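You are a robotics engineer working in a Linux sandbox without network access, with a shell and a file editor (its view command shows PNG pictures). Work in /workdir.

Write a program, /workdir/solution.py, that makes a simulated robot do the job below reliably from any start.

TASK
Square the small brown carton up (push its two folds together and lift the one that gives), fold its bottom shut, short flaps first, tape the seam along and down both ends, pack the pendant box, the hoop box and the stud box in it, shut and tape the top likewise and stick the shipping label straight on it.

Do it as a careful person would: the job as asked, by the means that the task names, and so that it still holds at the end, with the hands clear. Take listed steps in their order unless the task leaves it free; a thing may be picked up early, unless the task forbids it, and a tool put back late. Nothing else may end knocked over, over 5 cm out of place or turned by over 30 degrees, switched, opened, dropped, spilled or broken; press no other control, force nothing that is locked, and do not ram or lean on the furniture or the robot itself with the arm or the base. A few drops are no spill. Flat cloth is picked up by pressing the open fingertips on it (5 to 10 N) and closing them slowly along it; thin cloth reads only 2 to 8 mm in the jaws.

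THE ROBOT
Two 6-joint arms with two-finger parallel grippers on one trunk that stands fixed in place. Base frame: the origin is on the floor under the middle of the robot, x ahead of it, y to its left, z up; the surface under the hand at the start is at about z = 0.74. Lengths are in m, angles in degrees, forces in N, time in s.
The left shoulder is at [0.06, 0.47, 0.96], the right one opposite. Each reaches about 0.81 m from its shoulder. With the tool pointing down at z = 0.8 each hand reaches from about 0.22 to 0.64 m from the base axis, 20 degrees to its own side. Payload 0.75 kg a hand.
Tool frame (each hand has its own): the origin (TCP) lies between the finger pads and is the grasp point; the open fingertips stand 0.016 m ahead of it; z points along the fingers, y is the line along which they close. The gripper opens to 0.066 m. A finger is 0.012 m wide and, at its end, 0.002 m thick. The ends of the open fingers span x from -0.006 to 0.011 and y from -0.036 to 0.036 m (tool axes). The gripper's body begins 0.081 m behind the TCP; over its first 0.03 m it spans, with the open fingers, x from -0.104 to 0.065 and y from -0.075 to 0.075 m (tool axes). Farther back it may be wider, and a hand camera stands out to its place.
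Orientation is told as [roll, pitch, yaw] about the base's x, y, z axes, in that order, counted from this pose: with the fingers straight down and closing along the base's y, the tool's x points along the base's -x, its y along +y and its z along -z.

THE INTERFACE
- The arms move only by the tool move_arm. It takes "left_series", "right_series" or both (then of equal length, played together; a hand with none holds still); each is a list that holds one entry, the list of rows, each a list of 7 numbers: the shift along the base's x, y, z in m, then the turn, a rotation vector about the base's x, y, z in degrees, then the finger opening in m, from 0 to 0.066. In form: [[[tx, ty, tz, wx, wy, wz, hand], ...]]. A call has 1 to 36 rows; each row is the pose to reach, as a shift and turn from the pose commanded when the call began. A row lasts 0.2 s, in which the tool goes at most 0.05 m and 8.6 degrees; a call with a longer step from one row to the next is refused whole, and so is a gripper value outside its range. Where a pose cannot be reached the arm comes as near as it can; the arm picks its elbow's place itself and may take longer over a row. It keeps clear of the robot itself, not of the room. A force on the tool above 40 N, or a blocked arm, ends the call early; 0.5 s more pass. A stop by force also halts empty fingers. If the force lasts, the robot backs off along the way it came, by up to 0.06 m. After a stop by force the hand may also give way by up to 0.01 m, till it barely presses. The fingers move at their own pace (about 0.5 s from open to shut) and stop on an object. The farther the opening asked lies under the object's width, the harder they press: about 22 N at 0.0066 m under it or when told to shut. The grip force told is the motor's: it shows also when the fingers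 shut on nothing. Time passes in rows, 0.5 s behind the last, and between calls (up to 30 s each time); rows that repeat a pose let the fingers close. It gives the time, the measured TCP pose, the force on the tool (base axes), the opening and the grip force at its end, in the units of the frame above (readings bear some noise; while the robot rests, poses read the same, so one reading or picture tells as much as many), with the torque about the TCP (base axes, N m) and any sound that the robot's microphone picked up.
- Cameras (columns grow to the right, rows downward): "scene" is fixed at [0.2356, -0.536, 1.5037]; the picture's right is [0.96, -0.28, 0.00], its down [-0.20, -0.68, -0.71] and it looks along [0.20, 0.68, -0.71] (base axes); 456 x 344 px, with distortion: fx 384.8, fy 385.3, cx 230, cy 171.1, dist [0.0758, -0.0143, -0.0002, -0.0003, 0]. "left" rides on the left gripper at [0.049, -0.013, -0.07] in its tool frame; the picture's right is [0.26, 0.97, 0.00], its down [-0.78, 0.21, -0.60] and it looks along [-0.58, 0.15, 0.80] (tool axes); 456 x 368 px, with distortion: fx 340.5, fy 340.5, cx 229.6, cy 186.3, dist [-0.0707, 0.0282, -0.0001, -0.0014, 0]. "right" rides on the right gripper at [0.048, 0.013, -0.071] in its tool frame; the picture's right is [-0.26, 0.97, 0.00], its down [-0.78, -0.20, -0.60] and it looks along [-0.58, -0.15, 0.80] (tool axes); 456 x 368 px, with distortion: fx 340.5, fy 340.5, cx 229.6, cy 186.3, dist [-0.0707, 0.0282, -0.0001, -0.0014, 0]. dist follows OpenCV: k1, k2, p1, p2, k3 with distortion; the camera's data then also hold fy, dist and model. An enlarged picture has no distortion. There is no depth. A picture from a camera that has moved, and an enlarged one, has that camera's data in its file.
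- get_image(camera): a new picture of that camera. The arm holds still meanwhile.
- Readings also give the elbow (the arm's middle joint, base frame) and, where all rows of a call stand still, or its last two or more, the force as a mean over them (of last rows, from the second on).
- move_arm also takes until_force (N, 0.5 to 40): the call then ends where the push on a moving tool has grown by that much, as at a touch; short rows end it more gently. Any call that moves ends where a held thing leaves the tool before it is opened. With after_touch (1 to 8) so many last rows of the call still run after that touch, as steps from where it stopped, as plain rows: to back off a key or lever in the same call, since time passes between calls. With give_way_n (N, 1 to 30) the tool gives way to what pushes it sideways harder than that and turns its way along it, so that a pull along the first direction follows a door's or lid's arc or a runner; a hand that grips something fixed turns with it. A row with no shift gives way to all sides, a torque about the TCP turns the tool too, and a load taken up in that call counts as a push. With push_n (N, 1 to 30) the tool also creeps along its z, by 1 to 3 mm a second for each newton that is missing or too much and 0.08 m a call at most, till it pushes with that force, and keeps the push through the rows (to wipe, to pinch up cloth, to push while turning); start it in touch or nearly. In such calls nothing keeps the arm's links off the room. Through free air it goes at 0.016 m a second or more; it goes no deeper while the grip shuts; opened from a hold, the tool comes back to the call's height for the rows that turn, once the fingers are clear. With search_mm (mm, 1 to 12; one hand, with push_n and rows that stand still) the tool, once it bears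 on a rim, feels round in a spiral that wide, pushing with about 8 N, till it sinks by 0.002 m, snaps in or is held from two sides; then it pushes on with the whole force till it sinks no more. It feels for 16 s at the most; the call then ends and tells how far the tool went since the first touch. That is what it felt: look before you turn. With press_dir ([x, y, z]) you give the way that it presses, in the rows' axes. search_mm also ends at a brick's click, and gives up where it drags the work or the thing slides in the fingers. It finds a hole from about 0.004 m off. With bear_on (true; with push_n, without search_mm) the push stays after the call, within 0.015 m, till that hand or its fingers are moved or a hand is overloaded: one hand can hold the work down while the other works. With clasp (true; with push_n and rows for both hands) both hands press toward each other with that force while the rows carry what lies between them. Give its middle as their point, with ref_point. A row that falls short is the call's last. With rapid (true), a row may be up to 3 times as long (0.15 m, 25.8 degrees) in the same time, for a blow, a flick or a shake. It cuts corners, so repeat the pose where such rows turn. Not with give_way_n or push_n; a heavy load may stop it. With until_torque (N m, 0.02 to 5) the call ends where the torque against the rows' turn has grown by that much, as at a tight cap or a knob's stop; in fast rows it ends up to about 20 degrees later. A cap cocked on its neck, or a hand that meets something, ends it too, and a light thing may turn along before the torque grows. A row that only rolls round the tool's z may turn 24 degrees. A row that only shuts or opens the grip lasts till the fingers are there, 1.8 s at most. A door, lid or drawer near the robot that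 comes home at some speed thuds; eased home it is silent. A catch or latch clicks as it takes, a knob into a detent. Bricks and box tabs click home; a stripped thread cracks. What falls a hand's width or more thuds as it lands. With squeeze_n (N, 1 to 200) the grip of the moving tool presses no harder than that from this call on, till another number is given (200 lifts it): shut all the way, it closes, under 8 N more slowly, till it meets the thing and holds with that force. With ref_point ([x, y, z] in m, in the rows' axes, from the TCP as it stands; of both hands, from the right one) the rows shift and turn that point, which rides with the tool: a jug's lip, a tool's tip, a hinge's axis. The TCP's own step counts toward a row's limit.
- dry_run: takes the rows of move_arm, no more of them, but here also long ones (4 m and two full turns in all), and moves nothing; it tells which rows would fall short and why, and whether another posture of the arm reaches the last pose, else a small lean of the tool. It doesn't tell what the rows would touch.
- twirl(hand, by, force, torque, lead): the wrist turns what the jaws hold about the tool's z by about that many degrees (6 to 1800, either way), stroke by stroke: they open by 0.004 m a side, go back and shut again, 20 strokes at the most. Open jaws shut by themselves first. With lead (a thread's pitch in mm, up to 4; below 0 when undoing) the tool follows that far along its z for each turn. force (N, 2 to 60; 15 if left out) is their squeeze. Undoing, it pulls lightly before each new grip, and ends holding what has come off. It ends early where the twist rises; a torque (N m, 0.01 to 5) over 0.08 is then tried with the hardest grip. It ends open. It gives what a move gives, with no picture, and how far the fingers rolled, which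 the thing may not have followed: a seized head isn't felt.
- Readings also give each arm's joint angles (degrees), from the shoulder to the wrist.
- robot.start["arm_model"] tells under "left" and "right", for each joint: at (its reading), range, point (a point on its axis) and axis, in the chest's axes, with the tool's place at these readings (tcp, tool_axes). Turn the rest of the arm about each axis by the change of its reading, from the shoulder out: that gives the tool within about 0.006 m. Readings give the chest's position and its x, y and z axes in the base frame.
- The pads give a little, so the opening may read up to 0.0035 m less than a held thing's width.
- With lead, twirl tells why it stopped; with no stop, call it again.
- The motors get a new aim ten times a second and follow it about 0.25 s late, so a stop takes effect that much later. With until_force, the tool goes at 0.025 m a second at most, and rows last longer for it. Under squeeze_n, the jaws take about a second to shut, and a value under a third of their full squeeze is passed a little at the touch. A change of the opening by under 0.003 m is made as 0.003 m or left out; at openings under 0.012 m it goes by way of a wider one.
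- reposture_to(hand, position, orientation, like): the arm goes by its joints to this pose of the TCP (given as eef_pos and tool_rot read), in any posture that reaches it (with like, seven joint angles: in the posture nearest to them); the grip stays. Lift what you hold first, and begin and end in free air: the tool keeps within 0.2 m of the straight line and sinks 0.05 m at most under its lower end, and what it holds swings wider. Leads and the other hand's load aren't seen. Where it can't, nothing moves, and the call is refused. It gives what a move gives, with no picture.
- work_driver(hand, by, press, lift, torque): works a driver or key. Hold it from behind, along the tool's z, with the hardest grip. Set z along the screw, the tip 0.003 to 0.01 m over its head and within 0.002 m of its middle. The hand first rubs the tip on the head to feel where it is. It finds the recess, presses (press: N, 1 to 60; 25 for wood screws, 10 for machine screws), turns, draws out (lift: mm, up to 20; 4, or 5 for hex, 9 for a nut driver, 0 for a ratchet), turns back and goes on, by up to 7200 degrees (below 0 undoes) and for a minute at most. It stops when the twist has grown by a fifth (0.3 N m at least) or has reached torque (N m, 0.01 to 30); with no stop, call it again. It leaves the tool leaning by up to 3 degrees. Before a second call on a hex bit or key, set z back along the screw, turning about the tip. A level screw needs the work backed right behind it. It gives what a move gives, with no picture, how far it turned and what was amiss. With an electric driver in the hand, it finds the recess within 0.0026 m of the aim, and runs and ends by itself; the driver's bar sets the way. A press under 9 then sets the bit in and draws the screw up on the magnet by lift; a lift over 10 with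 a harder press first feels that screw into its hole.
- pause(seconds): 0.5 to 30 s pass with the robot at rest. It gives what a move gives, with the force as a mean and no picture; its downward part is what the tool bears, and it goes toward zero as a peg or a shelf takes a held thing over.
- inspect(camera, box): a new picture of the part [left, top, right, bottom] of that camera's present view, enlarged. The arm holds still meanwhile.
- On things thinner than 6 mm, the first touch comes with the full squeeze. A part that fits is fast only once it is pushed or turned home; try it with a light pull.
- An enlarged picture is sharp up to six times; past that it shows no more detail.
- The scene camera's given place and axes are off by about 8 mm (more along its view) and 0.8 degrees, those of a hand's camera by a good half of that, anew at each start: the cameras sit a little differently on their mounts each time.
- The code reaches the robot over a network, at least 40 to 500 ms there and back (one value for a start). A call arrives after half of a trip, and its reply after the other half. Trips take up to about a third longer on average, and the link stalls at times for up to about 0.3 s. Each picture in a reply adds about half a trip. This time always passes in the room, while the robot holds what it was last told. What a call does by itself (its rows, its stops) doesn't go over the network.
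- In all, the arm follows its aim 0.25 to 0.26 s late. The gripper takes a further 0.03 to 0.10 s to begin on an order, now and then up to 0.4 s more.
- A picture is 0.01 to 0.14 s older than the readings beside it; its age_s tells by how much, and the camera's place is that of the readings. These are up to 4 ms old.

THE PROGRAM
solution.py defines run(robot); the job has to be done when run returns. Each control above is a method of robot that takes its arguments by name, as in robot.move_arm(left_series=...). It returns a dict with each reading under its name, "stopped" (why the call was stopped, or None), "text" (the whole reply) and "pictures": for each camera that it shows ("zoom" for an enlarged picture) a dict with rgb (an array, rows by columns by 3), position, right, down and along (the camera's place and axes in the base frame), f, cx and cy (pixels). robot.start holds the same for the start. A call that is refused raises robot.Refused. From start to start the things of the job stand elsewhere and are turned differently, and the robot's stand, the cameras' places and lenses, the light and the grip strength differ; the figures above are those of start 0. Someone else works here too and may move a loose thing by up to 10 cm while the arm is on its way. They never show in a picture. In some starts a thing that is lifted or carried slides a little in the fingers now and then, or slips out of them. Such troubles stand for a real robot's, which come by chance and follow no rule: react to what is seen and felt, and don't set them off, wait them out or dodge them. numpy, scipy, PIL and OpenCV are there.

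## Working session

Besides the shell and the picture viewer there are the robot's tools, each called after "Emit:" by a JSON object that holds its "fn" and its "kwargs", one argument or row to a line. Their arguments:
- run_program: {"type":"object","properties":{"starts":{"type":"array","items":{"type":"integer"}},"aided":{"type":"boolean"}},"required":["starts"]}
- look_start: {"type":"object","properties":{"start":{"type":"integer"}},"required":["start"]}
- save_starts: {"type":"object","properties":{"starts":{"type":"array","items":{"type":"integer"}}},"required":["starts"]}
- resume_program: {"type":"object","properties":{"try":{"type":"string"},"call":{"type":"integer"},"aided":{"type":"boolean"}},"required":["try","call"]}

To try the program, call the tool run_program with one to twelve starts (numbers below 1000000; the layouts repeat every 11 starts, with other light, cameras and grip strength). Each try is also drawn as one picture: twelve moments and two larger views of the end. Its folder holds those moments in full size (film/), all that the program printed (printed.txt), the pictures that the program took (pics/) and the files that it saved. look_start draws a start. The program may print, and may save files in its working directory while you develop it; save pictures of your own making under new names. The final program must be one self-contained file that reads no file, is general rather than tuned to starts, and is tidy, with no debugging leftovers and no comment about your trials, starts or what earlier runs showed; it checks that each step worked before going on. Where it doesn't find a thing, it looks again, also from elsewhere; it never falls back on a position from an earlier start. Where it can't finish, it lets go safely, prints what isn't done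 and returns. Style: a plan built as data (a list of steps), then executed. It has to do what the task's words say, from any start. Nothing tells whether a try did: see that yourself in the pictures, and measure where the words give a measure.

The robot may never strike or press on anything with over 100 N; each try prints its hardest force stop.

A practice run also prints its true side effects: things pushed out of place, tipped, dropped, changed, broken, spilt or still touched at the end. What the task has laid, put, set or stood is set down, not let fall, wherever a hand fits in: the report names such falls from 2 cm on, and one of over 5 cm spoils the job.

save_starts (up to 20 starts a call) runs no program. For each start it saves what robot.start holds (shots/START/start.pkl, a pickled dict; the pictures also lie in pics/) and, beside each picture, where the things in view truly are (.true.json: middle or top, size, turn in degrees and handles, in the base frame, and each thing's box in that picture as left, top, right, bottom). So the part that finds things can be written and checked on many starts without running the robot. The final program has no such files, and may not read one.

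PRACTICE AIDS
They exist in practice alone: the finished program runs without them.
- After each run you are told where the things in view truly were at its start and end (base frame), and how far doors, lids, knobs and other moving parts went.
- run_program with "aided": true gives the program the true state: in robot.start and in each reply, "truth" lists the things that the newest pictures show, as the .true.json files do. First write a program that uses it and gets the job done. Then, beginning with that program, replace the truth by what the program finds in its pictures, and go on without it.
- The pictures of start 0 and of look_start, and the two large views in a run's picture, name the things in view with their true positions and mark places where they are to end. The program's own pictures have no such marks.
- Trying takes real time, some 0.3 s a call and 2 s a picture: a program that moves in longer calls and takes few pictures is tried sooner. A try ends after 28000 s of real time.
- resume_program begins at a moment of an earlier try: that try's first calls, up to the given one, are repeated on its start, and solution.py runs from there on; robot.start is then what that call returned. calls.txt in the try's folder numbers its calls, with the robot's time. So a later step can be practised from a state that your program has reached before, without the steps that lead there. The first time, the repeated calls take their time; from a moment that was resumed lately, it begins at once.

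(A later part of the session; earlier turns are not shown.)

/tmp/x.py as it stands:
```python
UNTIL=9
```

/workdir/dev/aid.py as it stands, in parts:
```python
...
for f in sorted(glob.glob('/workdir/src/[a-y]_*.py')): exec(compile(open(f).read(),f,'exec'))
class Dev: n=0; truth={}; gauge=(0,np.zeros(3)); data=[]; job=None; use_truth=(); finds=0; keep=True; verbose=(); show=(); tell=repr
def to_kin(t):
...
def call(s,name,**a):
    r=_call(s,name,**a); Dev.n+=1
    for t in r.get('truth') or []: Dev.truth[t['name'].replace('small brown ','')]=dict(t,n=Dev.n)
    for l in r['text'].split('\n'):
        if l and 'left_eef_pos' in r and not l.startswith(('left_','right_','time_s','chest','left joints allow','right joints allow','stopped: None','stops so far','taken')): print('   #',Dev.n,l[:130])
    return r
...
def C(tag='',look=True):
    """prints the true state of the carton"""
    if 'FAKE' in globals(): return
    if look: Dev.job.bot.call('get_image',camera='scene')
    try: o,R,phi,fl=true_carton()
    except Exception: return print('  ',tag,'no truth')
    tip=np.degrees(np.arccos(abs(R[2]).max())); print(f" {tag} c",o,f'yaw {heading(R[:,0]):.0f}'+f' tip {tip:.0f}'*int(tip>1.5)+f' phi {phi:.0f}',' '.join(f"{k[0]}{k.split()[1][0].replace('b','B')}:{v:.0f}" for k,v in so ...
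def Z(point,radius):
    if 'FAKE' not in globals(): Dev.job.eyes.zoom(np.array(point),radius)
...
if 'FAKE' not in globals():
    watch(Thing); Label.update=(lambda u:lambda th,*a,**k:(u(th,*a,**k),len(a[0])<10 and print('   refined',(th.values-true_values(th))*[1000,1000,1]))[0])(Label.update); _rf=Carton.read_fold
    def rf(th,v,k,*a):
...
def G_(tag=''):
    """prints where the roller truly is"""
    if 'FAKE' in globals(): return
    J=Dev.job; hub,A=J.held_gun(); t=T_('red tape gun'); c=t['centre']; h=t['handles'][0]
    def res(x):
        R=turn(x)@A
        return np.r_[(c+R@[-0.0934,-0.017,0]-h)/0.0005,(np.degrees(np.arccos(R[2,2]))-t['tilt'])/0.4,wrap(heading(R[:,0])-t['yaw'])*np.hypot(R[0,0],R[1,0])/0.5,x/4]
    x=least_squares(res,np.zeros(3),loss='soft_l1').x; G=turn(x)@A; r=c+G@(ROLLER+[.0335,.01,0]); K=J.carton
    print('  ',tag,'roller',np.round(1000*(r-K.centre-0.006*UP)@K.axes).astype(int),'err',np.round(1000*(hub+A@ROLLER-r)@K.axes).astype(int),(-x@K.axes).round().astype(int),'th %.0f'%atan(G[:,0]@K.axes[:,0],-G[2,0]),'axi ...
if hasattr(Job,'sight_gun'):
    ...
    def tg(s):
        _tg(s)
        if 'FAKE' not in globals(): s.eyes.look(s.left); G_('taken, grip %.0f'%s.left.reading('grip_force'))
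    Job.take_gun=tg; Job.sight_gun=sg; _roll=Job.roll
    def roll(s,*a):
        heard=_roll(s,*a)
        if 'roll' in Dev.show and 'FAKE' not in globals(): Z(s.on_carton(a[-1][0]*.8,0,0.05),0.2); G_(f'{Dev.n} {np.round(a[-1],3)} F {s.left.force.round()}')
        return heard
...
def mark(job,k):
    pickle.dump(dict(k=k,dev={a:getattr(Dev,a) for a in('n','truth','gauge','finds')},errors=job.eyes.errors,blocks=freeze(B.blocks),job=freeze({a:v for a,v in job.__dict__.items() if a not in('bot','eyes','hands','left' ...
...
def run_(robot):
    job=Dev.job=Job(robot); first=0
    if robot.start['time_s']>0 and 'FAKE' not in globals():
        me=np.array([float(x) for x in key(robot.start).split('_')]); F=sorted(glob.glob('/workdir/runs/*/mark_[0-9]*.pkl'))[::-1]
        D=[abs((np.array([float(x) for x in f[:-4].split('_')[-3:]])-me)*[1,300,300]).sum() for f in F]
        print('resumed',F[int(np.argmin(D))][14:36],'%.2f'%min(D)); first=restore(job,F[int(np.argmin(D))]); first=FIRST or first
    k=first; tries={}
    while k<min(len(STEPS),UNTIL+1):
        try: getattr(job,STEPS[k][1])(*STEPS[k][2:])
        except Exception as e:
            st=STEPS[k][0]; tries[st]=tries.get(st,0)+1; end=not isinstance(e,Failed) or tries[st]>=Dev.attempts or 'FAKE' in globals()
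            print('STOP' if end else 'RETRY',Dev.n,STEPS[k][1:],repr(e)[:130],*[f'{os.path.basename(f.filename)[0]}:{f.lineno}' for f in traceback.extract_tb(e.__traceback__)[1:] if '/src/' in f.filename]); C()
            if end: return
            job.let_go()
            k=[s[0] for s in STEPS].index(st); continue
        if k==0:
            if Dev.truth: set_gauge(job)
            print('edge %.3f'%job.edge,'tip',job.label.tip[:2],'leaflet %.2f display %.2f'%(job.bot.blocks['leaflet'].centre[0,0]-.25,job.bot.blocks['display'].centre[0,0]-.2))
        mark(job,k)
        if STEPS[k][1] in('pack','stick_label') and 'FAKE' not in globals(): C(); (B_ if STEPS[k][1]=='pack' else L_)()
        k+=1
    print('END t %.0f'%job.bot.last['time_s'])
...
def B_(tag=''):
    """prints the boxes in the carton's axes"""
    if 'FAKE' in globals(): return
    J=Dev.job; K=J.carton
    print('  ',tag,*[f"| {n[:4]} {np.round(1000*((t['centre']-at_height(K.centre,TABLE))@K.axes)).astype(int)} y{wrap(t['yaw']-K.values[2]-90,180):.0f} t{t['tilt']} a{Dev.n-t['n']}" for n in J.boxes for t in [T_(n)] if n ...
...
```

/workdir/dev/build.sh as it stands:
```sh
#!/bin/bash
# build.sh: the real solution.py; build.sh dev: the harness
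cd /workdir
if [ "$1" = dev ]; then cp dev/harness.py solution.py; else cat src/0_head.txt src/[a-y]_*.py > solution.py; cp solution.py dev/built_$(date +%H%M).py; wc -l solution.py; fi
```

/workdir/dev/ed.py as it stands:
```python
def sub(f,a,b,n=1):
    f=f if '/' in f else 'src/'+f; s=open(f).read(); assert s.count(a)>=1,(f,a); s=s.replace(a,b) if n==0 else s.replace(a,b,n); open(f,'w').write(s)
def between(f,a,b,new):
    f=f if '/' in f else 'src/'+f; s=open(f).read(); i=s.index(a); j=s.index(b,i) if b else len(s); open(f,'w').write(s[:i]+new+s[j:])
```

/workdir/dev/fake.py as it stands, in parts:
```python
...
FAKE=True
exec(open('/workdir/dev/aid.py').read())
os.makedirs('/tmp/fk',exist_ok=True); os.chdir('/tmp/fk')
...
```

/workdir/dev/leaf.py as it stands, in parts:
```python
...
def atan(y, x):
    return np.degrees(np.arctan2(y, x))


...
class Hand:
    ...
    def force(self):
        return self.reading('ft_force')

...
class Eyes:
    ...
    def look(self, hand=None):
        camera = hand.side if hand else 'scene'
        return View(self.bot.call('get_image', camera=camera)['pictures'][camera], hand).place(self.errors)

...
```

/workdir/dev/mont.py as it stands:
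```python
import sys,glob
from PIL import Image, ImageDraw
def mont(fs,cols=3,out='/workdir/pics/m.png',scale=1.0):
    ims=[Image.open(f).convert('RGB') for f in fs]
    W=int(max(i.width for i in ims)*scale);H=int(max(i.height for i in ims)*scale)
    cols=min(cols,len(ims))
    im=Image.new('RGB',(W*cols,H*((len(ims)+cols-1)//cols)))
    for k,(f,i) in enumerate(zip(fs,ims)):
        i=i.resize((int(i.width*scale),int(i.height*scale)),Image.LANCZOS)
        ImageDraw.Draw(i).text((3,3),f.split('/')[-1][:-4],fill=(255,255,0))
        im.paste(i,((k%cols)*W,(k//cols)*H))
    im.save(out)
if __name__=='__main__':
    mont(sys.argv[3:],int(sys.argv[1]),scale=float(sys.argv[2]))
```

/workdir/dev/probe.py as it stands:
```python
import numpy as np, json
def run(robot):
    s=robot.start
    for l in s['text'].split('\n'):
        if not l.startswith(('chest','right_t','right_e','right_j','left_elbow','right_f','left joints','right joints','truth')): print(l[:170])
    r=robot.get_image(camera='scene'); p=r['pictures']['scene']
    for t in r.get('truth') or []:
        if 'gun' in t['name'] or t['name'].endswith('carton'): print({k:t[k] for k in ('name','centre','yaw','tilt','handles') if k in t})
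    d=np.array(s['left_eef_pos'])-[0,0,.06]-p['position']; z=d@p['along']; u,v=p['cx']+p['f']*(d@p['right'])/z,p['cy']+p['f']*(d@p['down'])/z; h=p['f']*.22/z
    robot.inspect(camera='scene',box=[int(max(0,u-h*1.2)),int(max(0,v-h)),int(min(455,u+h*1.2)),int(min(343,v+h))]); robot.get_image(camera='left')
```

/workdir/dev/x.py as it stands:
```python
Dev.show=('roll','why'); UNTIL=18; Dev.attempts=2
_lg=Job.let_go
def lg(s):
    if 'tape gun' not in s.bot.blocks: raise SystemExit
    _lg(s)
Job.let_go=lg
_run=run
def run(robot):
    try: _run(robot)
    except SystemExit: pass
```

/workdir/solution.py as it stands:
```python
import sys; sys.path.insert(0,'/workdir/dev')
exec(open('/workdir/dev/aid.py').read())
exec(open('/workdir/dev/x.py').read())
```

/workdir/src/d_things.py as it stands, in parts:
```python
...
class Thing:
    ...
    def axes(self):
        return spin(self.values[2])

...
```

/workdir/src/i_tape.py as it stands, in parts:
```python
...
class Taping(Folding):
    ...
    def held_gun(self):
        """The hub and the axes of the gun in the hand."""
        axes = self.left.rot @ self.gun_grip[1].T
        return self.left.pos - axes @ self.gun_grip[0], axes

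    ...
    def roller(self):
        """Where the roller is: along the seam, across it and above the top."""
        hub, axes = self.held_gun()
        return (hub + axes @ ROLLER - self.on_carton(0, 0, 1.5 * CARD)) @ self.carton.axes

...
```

```bash
cd /workdir; python3 - <<'E'
exec(open('/workdir/dev/ed.py').read())
f='dev/aid.py'
sub(f,"class Dev: n=0;","class Dev: quiet=False; n=0;")
sub(f,"    if look: Dev.job.bot.call('get_image'","    if look and not Dev.quiet: Dev.job.bot.call('get_image'")
sub(f,"if 'FAKE' not in globals(): s.eyes.look(s.left); G_(","if 'FAKE' not in globals() and not Dev.quiet: s.eyes.look(s.left); G_(")
sub(f,"        if 'roll' in Dev.show and 'FAKE' not in globals(): Z(","""        if Dev.quiet: hub,A=s.held_gun(); print('  ',Dev.n,np.round(a[-1],3),'F',s.left.force.round(),'est',np.round(1000*s.roller()).astype(int),'th %.0f'%atan(A[:,0]@s.carton.axes[:,0],-A[2,0]),'aside %.0f'%(1000*s.aside),repr(heard))
        elif 'roll' in Dev.show and 'FAKE' not in globals(): Z(""")
sub(f,"B=job.bot; B.call('pause',seconds=0.5); print","B=job.bot; Dev.quiet or B.call('pause',seconds=0.5); print")
sub(f,"""    if 'FAKE' in globals(): return
    J=Dev.job; hub""","""    if 'FAKE' in globals() or not Dev.truth: return
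    J=Dev.job; hub""")
sub(f,"and 'FAKE' not in globals(): C(); (B_","and 'FAKE' not in globals() and Dev.truth: C(); (B_")
sub(f,"len(a[0])<10 and print('   refined'","len(a[0])<10 and Dev.truth and print('   refined'")
E
echo "Dev.show=('roll','why'); Dev.quiet=True; UNTIL=18; Dev.attempts=2
_lg=Job.let_go
def lg(s):
    if 'tape gun' not in s.bot.blocks: raise SystemExit
    _lg(s)
Job.let_go=lg
_run=run
def run(robot):
    try: _run(robot)
    except SystemExit: pass" > dev/x.py; dev/build.sh dev
```

```text
(no output)
```

Emit:
{"fn": "run_program", "kwargs": {
  "starts": [1008,1009],
  "aided": true
}}

```text
start 1008: the program ran to its end; ended at 618 s after 394 calls; force stops 0; side effects: tape gun is still touched; picture: runs/120_start1008/film.png
truly, at the start (base frame, m): pendant box middle [0.26, -0.044, 0.757], turned 0.0 degrees; small brown carton inside top [0.33, 0.275, 0.818], turned -90.0 degrees; hoop box middle [0.549, 0.082, 0.757], turned -180.0 degrees; stud box middle [0.413, -0.146, 0.757], turned 34.0 degrees; shipping label middle [0.563, -0.05, 0.815], turned -90.0 degrees; small brown carton left wall middle [0.37, 0.3, 0.748], turned to 2.0 degrees (shut 90.0, open 0.0); small brown carton left bottom flap middle [0.29, 0.3, 0.748], turned to 0.0 degrees (shut 90.0, open 0.0); small brown carton left top flap middle [0.45, 0.3, 0.748], turned to 0.0 degrees (shut 90.0, open 0.0); small brown carton front bottom flap middle [0.286, 0.275, 0.742], turned to 0.0 degrees (shut 90.0, open 0.0); small brown carton front top flap middle [0.454, 0.275, 0.742], turned to 0.0 degrees (shut 90.0, open 0.0); red tape gun middle [0.404, 0.504, 0.769], turned 10.0 degrees; small brown carton back wall middle [0.37, 0.125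, 0.751], turned to 178.0 degrees (shut 90.0, open 0.0); hook bar middle [0.497, -0.52, 0.748], turned -90.0 degrees; small brown carton back bottom flap middle [0.286, 0.125, 0.751], turned to 0.0 degrees (shut 90.0, open 0.0); small brown carton back top flap middle [0.454, 0.125, 0.751], turned to 0.0 degrees (shut 90.0, open 0.0); rack foot middle [0.605, -0.52, 0.859], turned -90.0 degrees
truly, at the end (base frame, m): small brown carton middle [0.317, 0.136, 0.861], turned -97.0 degrees; small brown carton inside top [0.393, 0.126, 0.901], turned -97.0 degrees; stud box middle [0.293, -0.594, 0.757], turned 91.0 degrees; shipping label middle [0.563, -0.05, 0.815], turned -90.0 degrees; red tape gun middle [0.444, 0.381, 1.079], turned -99.0 degrees; small brown carton front bottom flap middle [0.354, 0.131, 0.907], turned to 90.1 degrees (shut 90.0, open 0.0); small brown carton back bottom flap middle [0.43, 0.115, 0.907], turned to 90.3 degrees (shut 90.0, open 0.0); small brown carton back wall middle [0.468, 0.11, 0.861], turned to 92.6 degrees (shut 90.0, open 0.0); leaflet middle [0.739, 0.28, 0.873], turned -90.0 degrees; small brown carton right bottom flap middle [0.386, 0.06, 0.903], turned to 90.0 degrees (shut 90.0, open 0.0); hook bar middle [0.497, -0.52, 0.748], turned -90.0 degrees
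truly, parts that move: small brown carton left wall turns from 90 (shut) to 0 (open) degrees: 2 at the start, 2 to 135 on the way, 87.4 at the end; small brown carton left bottom flap turns from 90 (shut) to 0 (open) degrees: 0 at the start, 0 to 95.2 on the way, 90 at the end; small brown carton left top flap turns from 90 (shut) to 0 (open) degrees: 0 at the start, 0 to 0 on the way, 0 at the end; small brown carton front bottom flap turns from 90 (shut) to 0 (open) degrees: 0 at the start, 0 to 90.3 on the way, 90.1 at the end; small brown carton front top flap turns from 90 (shut) to 0 (open) degrees: 0 at the start, -1.2 to 3.8 on the way, 1.1 at the end; small brown carton back wall turns from 90 (shut) to 0 (open) degrees: 178 at the start, 45 to 178 on the way, 92.6 at the end; small brown carton back bottom flap turns from 90 (shut) to 0 (open) degrees: 0 at the start, 0 to 90.3 on the way, 90.3 at the end; small brown carton back top flap turns from 90 (shut) to 0 (open) degrees: 0 at the start, -0.7 to 3.8 on the way, 0.7 at the end
END t 618

start 1009: the program ran to its end; ended at 610 s after 421 calls; force stops 0; side effects: order carton back bottom is still touched; tape gun is still touched; picture: runs/120_start1009/film.png
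truly, at the start (base frame, m): pendant box middle [0.268, 0.061, 0.757], turned 78.0 degrees; small brown carton inside top [0.355, 0.357, 0.818], turned -97.0 degrees; hoop box middle [0.376, -0.038, 0.757], turned 11.0 degrees; stud box middle [0.581, 0.184, 0.757], turned -147.0 degrees; shipping label middle [0.581, 0.043, 0.815], turned -86.0 degrees; small brown carton right bottom flap middle [0.295, 0.188, 0.744], turned to -0.0 degrees (shut 90.0, open 0.0); small brown carton right wall middle [0.374, 0.178, 0.744], turned to 2.0 degrees (shut 90.0, open 0.0); small brown carton back bottom flap middle [0.294, 0.213, 0.751], turned to 0.0 degrees (shut 90.0, open 0.0); small brown carton back wall middle [0.377, 0.203, 0.751], turned to 178.0 degrees (shut 90.0, open 0.0); small brown carton right top flap middle [0.453, 0.169, 0.744], turned to -0.0 degrees (shut 90.0, open 0.0); small brown carton left wall middle [0.397, 0.377, 0.748], turned to 2.0 degrees (shut 90.0, open 0.0); small brown carton left top flap middle [0.477, 0.368, 0.748], turned to 0.0 degrees (shut 90.0, open 0.0); black fan pendant middle [0.505, -0.165, 0.77], turned -90.0 degrees; small brown carton back top flap middle [0.46, 0.193, 0.751], turned to 0.0 degrees (shut 90.0, open 0.0); small brown carton front top flap middle [0.478, 0.342, 0.742], turned to 0.0 degrees (shut 90.0, open 0.0); small brown carton left bottom flap middle [0.318, 0.386, 0.748], turned to 0.0 degrees (shut 90.0, open 0.0)
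truly, at the end (base frame, m): small brown carton middle [0.325, 0.136, 0.861], turned -101.0 degrees; small brown carton inside top [0.401, 0.122, 0.901], turned -101.0 degrees; shipping label middle [0.581, 0.043, 0.815], turned -86.0 degrees; small brown carton right bottom flap middle [0.389, 0.058, 0.903], turned to 90.0 degrees (shut 90.0, open 0.0); small brown carton back bottom flap middle [0.439, 0.113, 0.907], turned to 90.3 degrees (shut 90.0, open 0.0); small brown carton front bottom flap middle [0.363, 0.129, 0.907], turned to 90.1 degrees (shut 90.0, open 0.0); red tape gun middle [0.451, 0.374, 1.079], turned -100.0 degrees; small brown carton left bottom flap middle [0.412, 0.184, 0.903], turned to 90.0 degrees (shut 90.0, open 0.0); small brown carton back wall middle [0.476, 0.106, 0.861], turned to 90.4 degrees (shut 90.0, open 0.0); small brown carton right wall middle [0.382, 0.021, 0.861], turned to 89.6 degrees (shut 90.0, open 0.0); small brown carton left wall middle [0.42, 0.221, 0.861], turned to 89.6 degrees (shut 90.0, open 0.0); small brown carton right top flap middle [0.382, 0.021, 0.781], turned to -0.0 degrees (shut 90.0, open 0.0); small brown carton back top flap middle [0.475, 0.107, 0.778], turned to 0.8 degrees (shut 90.0, open 0.0); small brown carton front top flap middle [0.326, 0.136, 0.778], turned to 0.8 degrees (shut 90.0, open 0.0); label feeder middle [0.619, 0.046, 0.777], turned -86.0 degrees; black fan pendant middle [0.505, -0.165, 0.77], turned -90.0 degrees
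truly, parts that move: small brown carton right bottom flap turns from 90 (shut) to 0 (open) degrees: -0 at the start, -0 to 93.5 on the way, 90 at the end; small brown carton right wall turns from 90 (shut) to 0 (open) degrees: 2 at the start, 2 to 135 on the way, 89.6 at the end; small brown carton back bottom flap turns from 90 (shut) to 0 (open) degrees: 0 at the start, -1.1 to 90.3 on the way, 90.3 at the end; small brown carton back wall turns from 90 (shut) to 0 (open) degrees: 178 at the start, 45 to 178 on the way, 90.4 at the end; small brown carton right top flap turns from 90 (shut) to 0 (open) degrees: -0 at the start, -0 to -0 on the way, -0 at the end; small brown carton left wall turns from 90 (shut) to 0 (open) degrees: 2 at the start, 2 to 135 on the way, 89.6 at the end; small brown carton left top flap turns from 90 (shut) to 0 (open) degrees: 0 at the start, 0 to 0 on the way, 0 at the end; small brown carton back top flap turns from 90 (shut) to 0 (open) degrees: 0 at the start, -1.8 to 4.1 on the way, 0.8 at the end
RETRY 421 ('end_tape',) Failed('the right hand cannot reach [0.342 0.107 0.976]') i:209 i:138 a:319 a:284 a:307
```

```bash
cd /workdir; for s in 1008 1009; do sed -n "/'start_tape',) done/,\$p" runs/120_start$s/log.txt | sed 's/  */ /g;s/\[ /[/g;s/axis u,z//' | cut -c1-120 | grep -v 'fold [23]\|# .*heard' | head -34; done
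```

```text
== 16 ('start_tape',) done: call 369 t 570 rss 350
 371 [0.04 0.012 18. 0. 12. ] F [5. -7. 5.] est [32 0 10] th 14 aside 10 'rip'
 372 [-0.01 0.012 24. 0. 12. ] F [4. -6. 5.] est [-21 0 10] th 18 aside 10 'rip, rip'
 373 [-0.07 0.012 38. 0. 12. ] F [6. -4. 6.] est [-82 1 10] th 27 aside 12 'rip, rip'
 f32 carton sr q0.53 [0.405 0.122] [-101, 88, 90, 90, 93, 92] err [0, 0, 1, 0, 0, 0, 3, 2] 1s
== 17 ('run_tape',) done: call 381 t 588 rss 350
 382 [-0.122 -0.003 63. ] F [-7. -3. -3.] est [-127 8 -5] th 61 aside 10 'rip'
 383 [-0.13 -0.008 63. ] F [0. -1. -1.] est [-134 4 -10] th 61 aside 6 ''
 384 [-0.116 -0.008 63. -3. ] F [1. 3. -2.] est [-114 1 -7] th 64 aside 6 ''
 385 [-0.116 -0.008 63. -7.5 ] F [1. 5. 0.] est [-101 -7 -4] th 68 aside 6 'rip'
 386 [-0.116 -0.041 63. -7.5 ] F [1. 6. 0.] est [-102 -4 -35] th 69 aside 6 'rip'
 387 [-0.116 -0.041 50. -7.5 ] F [1. 6. -10.] est [-100 -4 -30] th 58 aside 6 'rip'
 388 [-0.116 -0.041 38. -7.5 ] F [2. 6. -10.] est [-97 -4 -27] th 48 aside 6 ''
 389 [-0.116 -0.041 30. -7.5 ] F [1. 6. -8.] est [-97 -3 -26] th 42 aside 6 'snap'
== 18 ('end_tape',) done: call 394 t 618 rss 350
END t 618
== 16 ('start_tape',) done: call 400 t 572 rss 331
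 402 [0.04 0.012 18. 0. 12. ] F [6. -9. 6.] est [33 -1 8] th 14 aside 10 'rip'
 403 [-0.01 0.012 24. 0. 12. ] F [6. -6. 6.] est [-20 0 7] th 18 aside 11 'rip, rip'
 404 [-0.07 0.012 38. 0. 12. ] F [6. -4. 5.] est [-83 2 7] th 27 aside 12 'rip, rip'
 f35 carton sr q0.54 [0.402 0.122] [-102, 90, 90, 90, 90, 92] err [2, 0, 0, 0, 0, 0, 0, 2] 1s
== 17 ('run_tape',) done: call 412 t 590 rss 331
 413 [-0.122 -0.003 63. ] F [-7. -4. -4.] est [-129 12 -8] th 60 aside 12 'rip'
 414 [-0.13 -0.008 63. ] F [1. 0. -1.] est [-137 6 -13] th 60 aside 5 ''
 415 [-0.116 -0.008 63. -3. ] F [1. 2. 0.] est [-111 -1 -8] th 64 aside 5 ''
 416 [-0.116 -0.008 63. -7.5 ] F [1. 5. -0.] est [-103 -6 -6] th 68 aside 5 'rip'
 417 [-0.116 -0.041 63. -7.5 ] F [2. 6. 1.] est [-103 -5 -38] th 69 aside 5 'rip'
 418 [-0.116 -0.041 50. -7.5 ] F [2. 6. -9.] est [-100 -3 -32] th 58 aside 5 'rip'
 419 [-0.116 -0.041 38. -7.5 ] F [1. 6. -10.] est [-97 -4 -29] th 49 aside 5 ''
 420 [-0.116 -0.041 30. -7.5 ] F [1. 7. -9.] est [-96 -2 -28] th 42 aside 5 'snap'
RETRY 421 ('end_tape',) Failed('the right hand cannot reach [0.342 0.107 0.976]') i:209 i:138 a:319 a:284 a:307
 c [0.4 0.118 0.861] yaw -102 phi 90 bB:90 fB:90 lB:90 rB:90
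```

```bash
cd /workdir; sed -n 483,524p runs/118_start1008/calls.txt | awk '{printf "%s:%s%s ",$1,$2,substr($4,1,1)}'; echo; diff runs/118_start1008/solution.py <(cat src/0_head.txt src/[a-y]_*.py) && echo same; cp dev/probe.py solution.py
```

```text
483:760.8m 484:764.0m 485:765.3r 486:766.5m 487:767.4m 488:768.3m 489:769.2m 490:771.0m 491:771.2i 492:777.3m 493:778.6m 494:779.9m 495:781.2m 496:782.9m 497:784.8m 498:786.6m 499:787.9m 500:789.4m 501:790.8m 502:792.3m 503:794.0m 504:796.1m 505:797.8m 506:799.2m 507:800.8m 508:802.1m 509:803.5m 510:805.2m 511:807.4m 512:809.1m 513:810.4m 514:811.8m 515:813.1m 516:814.6m 517:816.3m 518:818.4m 519:820.5m 520:822.9m 521:825.4r 522:827.5r 523:828.9r 524:834.0m 
same
```

Emit:
{"fn": "resume_program", "kwargs": {
  "try": "118_start1008",
  "call": 496,
  "aided": true
}}

```text
start 1008: the program ran to its end; ended at 784 s after 3 calls; force stops 0; side effects: tape gun is still touched; picture: runs/121_start1008/film.png
truly, at the start (base frame, m): pendant box middle [0.26, -0.044, 0.757], turned 0.0 degrees; small brown carton inside top [0.33, 0.275, 0.818], turned -90.0 degrees; hoop box middle [0.549, 0.082, 0.757], turned -180.0 degrees; stud box middle [0.413, -0.146, 0.757], turned 34.0 degrees; shipping label middle [0.563, -0.05, 0.815], turned -90.0 degrees; small brown carton left wall middle [0.37, 0.3, 0.748], turned to 2.0 degrees (shut 90.0, open 0.0); small brown carton left bottom flap middle [0.29, 0.3, 0.748], turned to 0.0 degrees (shut 90.0, open 0.0); small brown carton left top flap middle [0.45, 0.3, 0.748], turned to 0.0 degrees (shut 90.0, open 0.0); small brown carton front bottom flap middle [0.286, 0.275, 0.742], turned to 0.0 degrees (shut 90.0, open 0.0); small brown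 carton front top flap middle [0.454, 0.275, 0.742], turned to 0.0 degrees (shut 90.0, open 0.0); red tape gun middle [0.404, 0.504, 0.769], turned 10.0 degrees; small brown carton back wall middle [0.37, 0.125, 0.751], turned to 178.0 degrees (shut 90.0, open 0.0); hook bar middle [0.497, -0.52, 0.748], turned -90.0 degrees; small brown carton back bottom flap middle [0.286, 0.125, 0.751], turned to 0.0 degrees (shut 90.0, open 0.0); small brown carton back top flap middle [0.454, 0.125, 0.751], turned to 0.0 degrees (shut 90.0, open 0.0); rack foot middle [0.605, -0.52, 0.859], turned -90.0 degrees
truly, at the end (base frame, m): small brown carton middle [0.373, 0.39, 0.861], turned -102.0 degrees; pendant box middle [0.291, -0.485, 0.757], turned 92.0 degrees; hoop box middle [0.285, -0.375, 0.757], turned 91.0 degrees; stud box middle [0.291, -0.592, 0.757], turned 91.0 degrees; shipping label middle [0.563, -0.05, 0.815], turned -90.0 degrees; small brown carton back bottom flap middle [0.485, 0.366, 0.907], turned to 89.5 degrees (shut 90.0, open 0.0); red tape gun middle [0.435, 0.332, 0.976], turned -106.0 degrees; small brown carton front bottom flap middle [0.41, 0.382, 0.907], turned to 89.5 degrees (shut 90.0, open 0.0); small brown carton right bottom flap middle [0.435, 0.312, 0.903], turned to 89.7 degrees (shut 90.0, open 0.0); small brown carton back wall middle [0.523, 0.358, 0.861], turned to 90.2 degrees (shut 90.0, open 0.0); small brown carton right wall middle [0.427, 0.275, 0.861], turned to 89.8 degrees (shut 90.0, open 0.0); small brown carton back top flap middle [0.522, 0.358, 0.778], turned to 0.5 degrees (shut 90.0, open 0.0); small brown carton right top flap middle [0.426, 0.275, 0.782], turned to -0.0 degrees (shut 90.0, open 0.0); small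 brown carton front top flap middle [0.373, 0.39, 0.778], turned to 0.7 degrees (shut 90.0, open 0.0); label feeder middle [0.601, -0.05, 0.777], turned -90.0 degrees; leaflet middle [0.739, 0.28, 0.873], turned -90.0 degrees
truly, parts that move: small brown carton left wall turns from 90 (shut) to 0 (open) degrees: 2 at the start, 2 to 135 on the way, 89.8 at the end; small brown carton left bottom flap turns from 90 (shut) to 0 (open) degrees: 0 at the start, 0 to 97.3 on the way, 89.7 at the end; small brown carton left top flap turns from 90 (shut) to 0 (open) degrees: 0 at the start, 0 to 0 on the way, 0 at the end; small brown carton front bottom flap turns from 90 (shut) to 0 (open) degrees: 0 at the start, -0.8 to 90.3 on the way, 89.5 at the end; small brown carton front top flap turns from 90 (shut) to 0 (open) degrees: 0 at the start, -2 to 2.5 on the way, 0.7 at the end; small brown carton back wall turns from 90 (shut) to 0 (open) degrees: 178 at the start, 45 to 178 on the way, 90.2 at the end; small brown carton back bottom flap turns from 90 (shut) to 0 (open) degrees: 0 at the start, 0 to 90.3 on the way, 89.5 at the end; small brown carton back top flap turns from 90 (shut) to 0 (open) degrees: 0 at the start, 0 to 3.8 on the way, 0.5 at the end
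time_s: 782.9
left_eef_pos: [0.4501, 0.3629, 0.9729]
left_tool_rot: [-74.0, -10.7, 16.4]
left_ft_force: [-0.3, 0.3, 4.5]
left_ft_torque: [-0.21, 0.15, -0.08]
left_gripper_width: 0.0217
left_grip_force: 32.1
left_joint angles: [-12.8, 12.5, 0.0, 122.7, 83.2, 74.3, -54.5]
right_gripper_width: 0.0
right_grip_force: 26.0
{'name': 'small brown carton', 'centre': [0.373, 0.39, 0.861], 'yaw': -102.0, 'tilt': 90}
{'name': 'red tape gun', 'centre': [0.435, 0.332, 0.976], 'yaw': -106.0, 'tilt': 88, 'handles': [[0.46, 0.423, 0.988]]}
```

```bash
cd /workdir; python3 dev/mont.py 3 1.2 runs/118_start1008/pics/$(ls runs/118_start1008/pics | grep zoom.png | sort -n | awk -F_ '$1<540' | tail -1) $(ls runs/121_start1008/pics/*.png | tail -2); ls runs/121_start1008/pics
```

```text
547_scene.json
547_scene.png
548_zoom.json
548_zoom.png
549_left.json
549_left.png
```

View /workdir/pics/m.png

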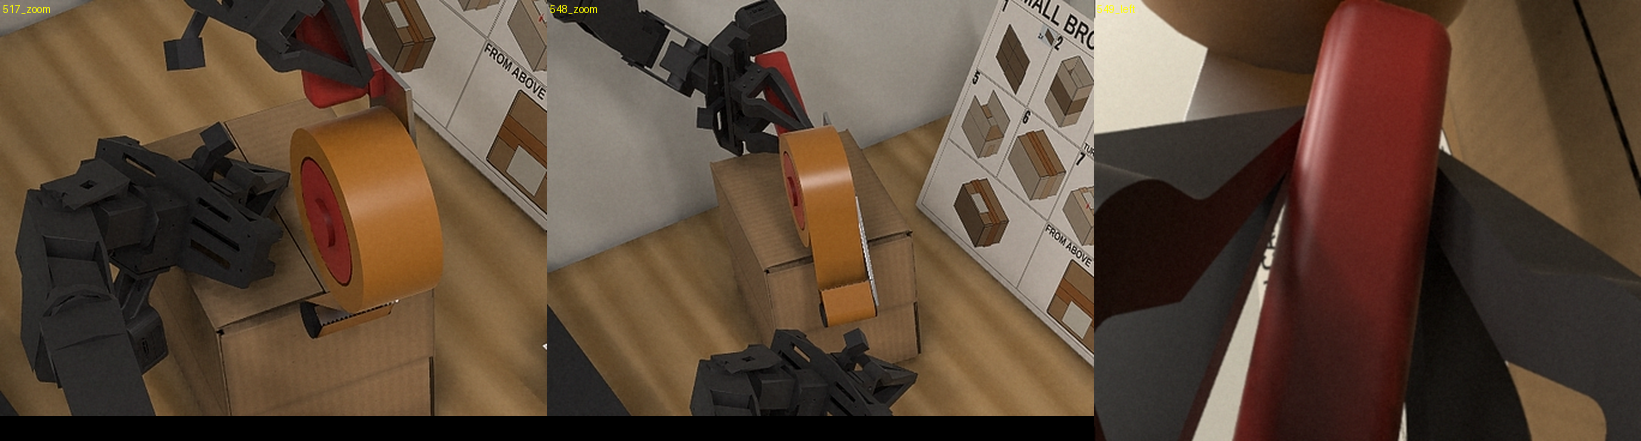

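```bash
cd /workdir; cat src/y_plan.py; sed -n 445,500p runs/118_start1008/calls.txt | cut -c1-260
```

```text
# ---------------------------------------------------------------- the plan

class Job(Erecting, Taping, Packing, Labelling):
    def do(self, steps):
        """Carries out the steps of one stage, and begins it again where one of them fails."""
        for _ in range(ATTEMPTS):
            try:
                for name, *arguments in steps:
                    getattr(self, name)(*arguments)
                return True
            except Failed as trouble:
                print(f'{name}: {trouble}')
                self.let_go()
        return False


def closing(end):
    return [(f'fold the {end} shut', [('place_for_folding',), ('fold_short_flaps',), ('hold_short_flaps',), ('fold_near_flap',), ('fold_far_flap',)]),
            (f'tape the {end}', [('place_for_taping',), ('take_gun',), ('raise_gun',), ('hold_top',), ('start_tape',), ('run_tape',),
                                 ('end_tape',), ('lay_gun',), ('check_tape',)]),
            ('put the tape gun back', [('restore_gun',)])]


ATTEMPTS = 4
PLAN = [
    ('find the things', [('survey',)]),
    ('set the boxes aside', [('clear_boxes',)]),
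    ('square the carton up', [('see_blank',), ('slide_blank',), ('lift_fold',), ('overbend',)]),
    ('stand the carton bottom up', [('stand_up',)]),
    *closing('bottom'),
    ('turn the carton over', [('turn_over',)]),
    ('pack the pendant box', [('place_for_packing',), ('pack', 'pendant box', 1)]),
    ('pack the hoop box', [('place_for_packing',), ('pack', 'hoop box', -1)]),
    ('pack the stud box', [('place_for_packing',), ('pack', 'stud box', 0)]),
    *closing('top'),
    ('take the label', [('place_for_label',), ('take_label',)]),
    ('stick the label on', [('lay_label',), ('stick_label',)]),
]


def run(robot):
    job = Job(robot)
    for number, (_, steps) in enumerate(PLAN):
        if not job.do(steps):
            print('Not done:', '; '.join(what for what, _ in PLAN[number:]))
            return
445 685.3 s move_arm
446 686.2 s move_arm
447 689.8 s reposture_to
448 691.5 s reposture_to
449 693.1 s reposture_to
450 694.8 s reposture_to
451 696.4 s reposture_to
452 698.5 s reposture_to
453 698.6 s get_image
454 699.3 s inspect
455 701.1 s move_arm
456 701.3 s inspect
457 702.6 s move_arm
458 713.9 s reposture_to
459 715.9 s reposture_to
460 718.0 s reposture_to
461 720.0 s reposture_to
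462 722.0 s reposture_to
463 723.8 s reposture_to
464 724.9 s move_arm
465 725.8 s move_arm
466 726.7 s move_arm
467 727.5 s move_arm
468 731.8 s move_arm
469 732.0 s inspect
470 735.5 s move_arm
471 736.4 s move_arm
472 737.6 s move_arm
473 738.9 s move_arm
474 741.0 s move_arm
475 743.3 s move_arm
476 744.6 s move_arm
477 745.5 s move_arm
478 747.1 s move_arm
479 748.2 s move_arm
480 751.1 s move_arm
481 753.2 s move_arm
482 758.1 s move_arm
483 760.8 s move_arm
484 764.0 s move_arm
485 765.3 s reposture_to
486 766.5 s move_arm
487 767.4 s move_arm
488 768.3 s move_arm
489 769.2 s move_arm
490 771.0 s move_arm
491 771.2 s inspect
492 777.3 s move_arm
493 778.6 s move_arm
494 779.9 s move_arm
495 781.2 s move_arm
496 782.9 s move_arm
497 784.8 s move_arm
498 786.6 s move_arm
499 787.9 s move_arm
500 789.4 s move_arm
```

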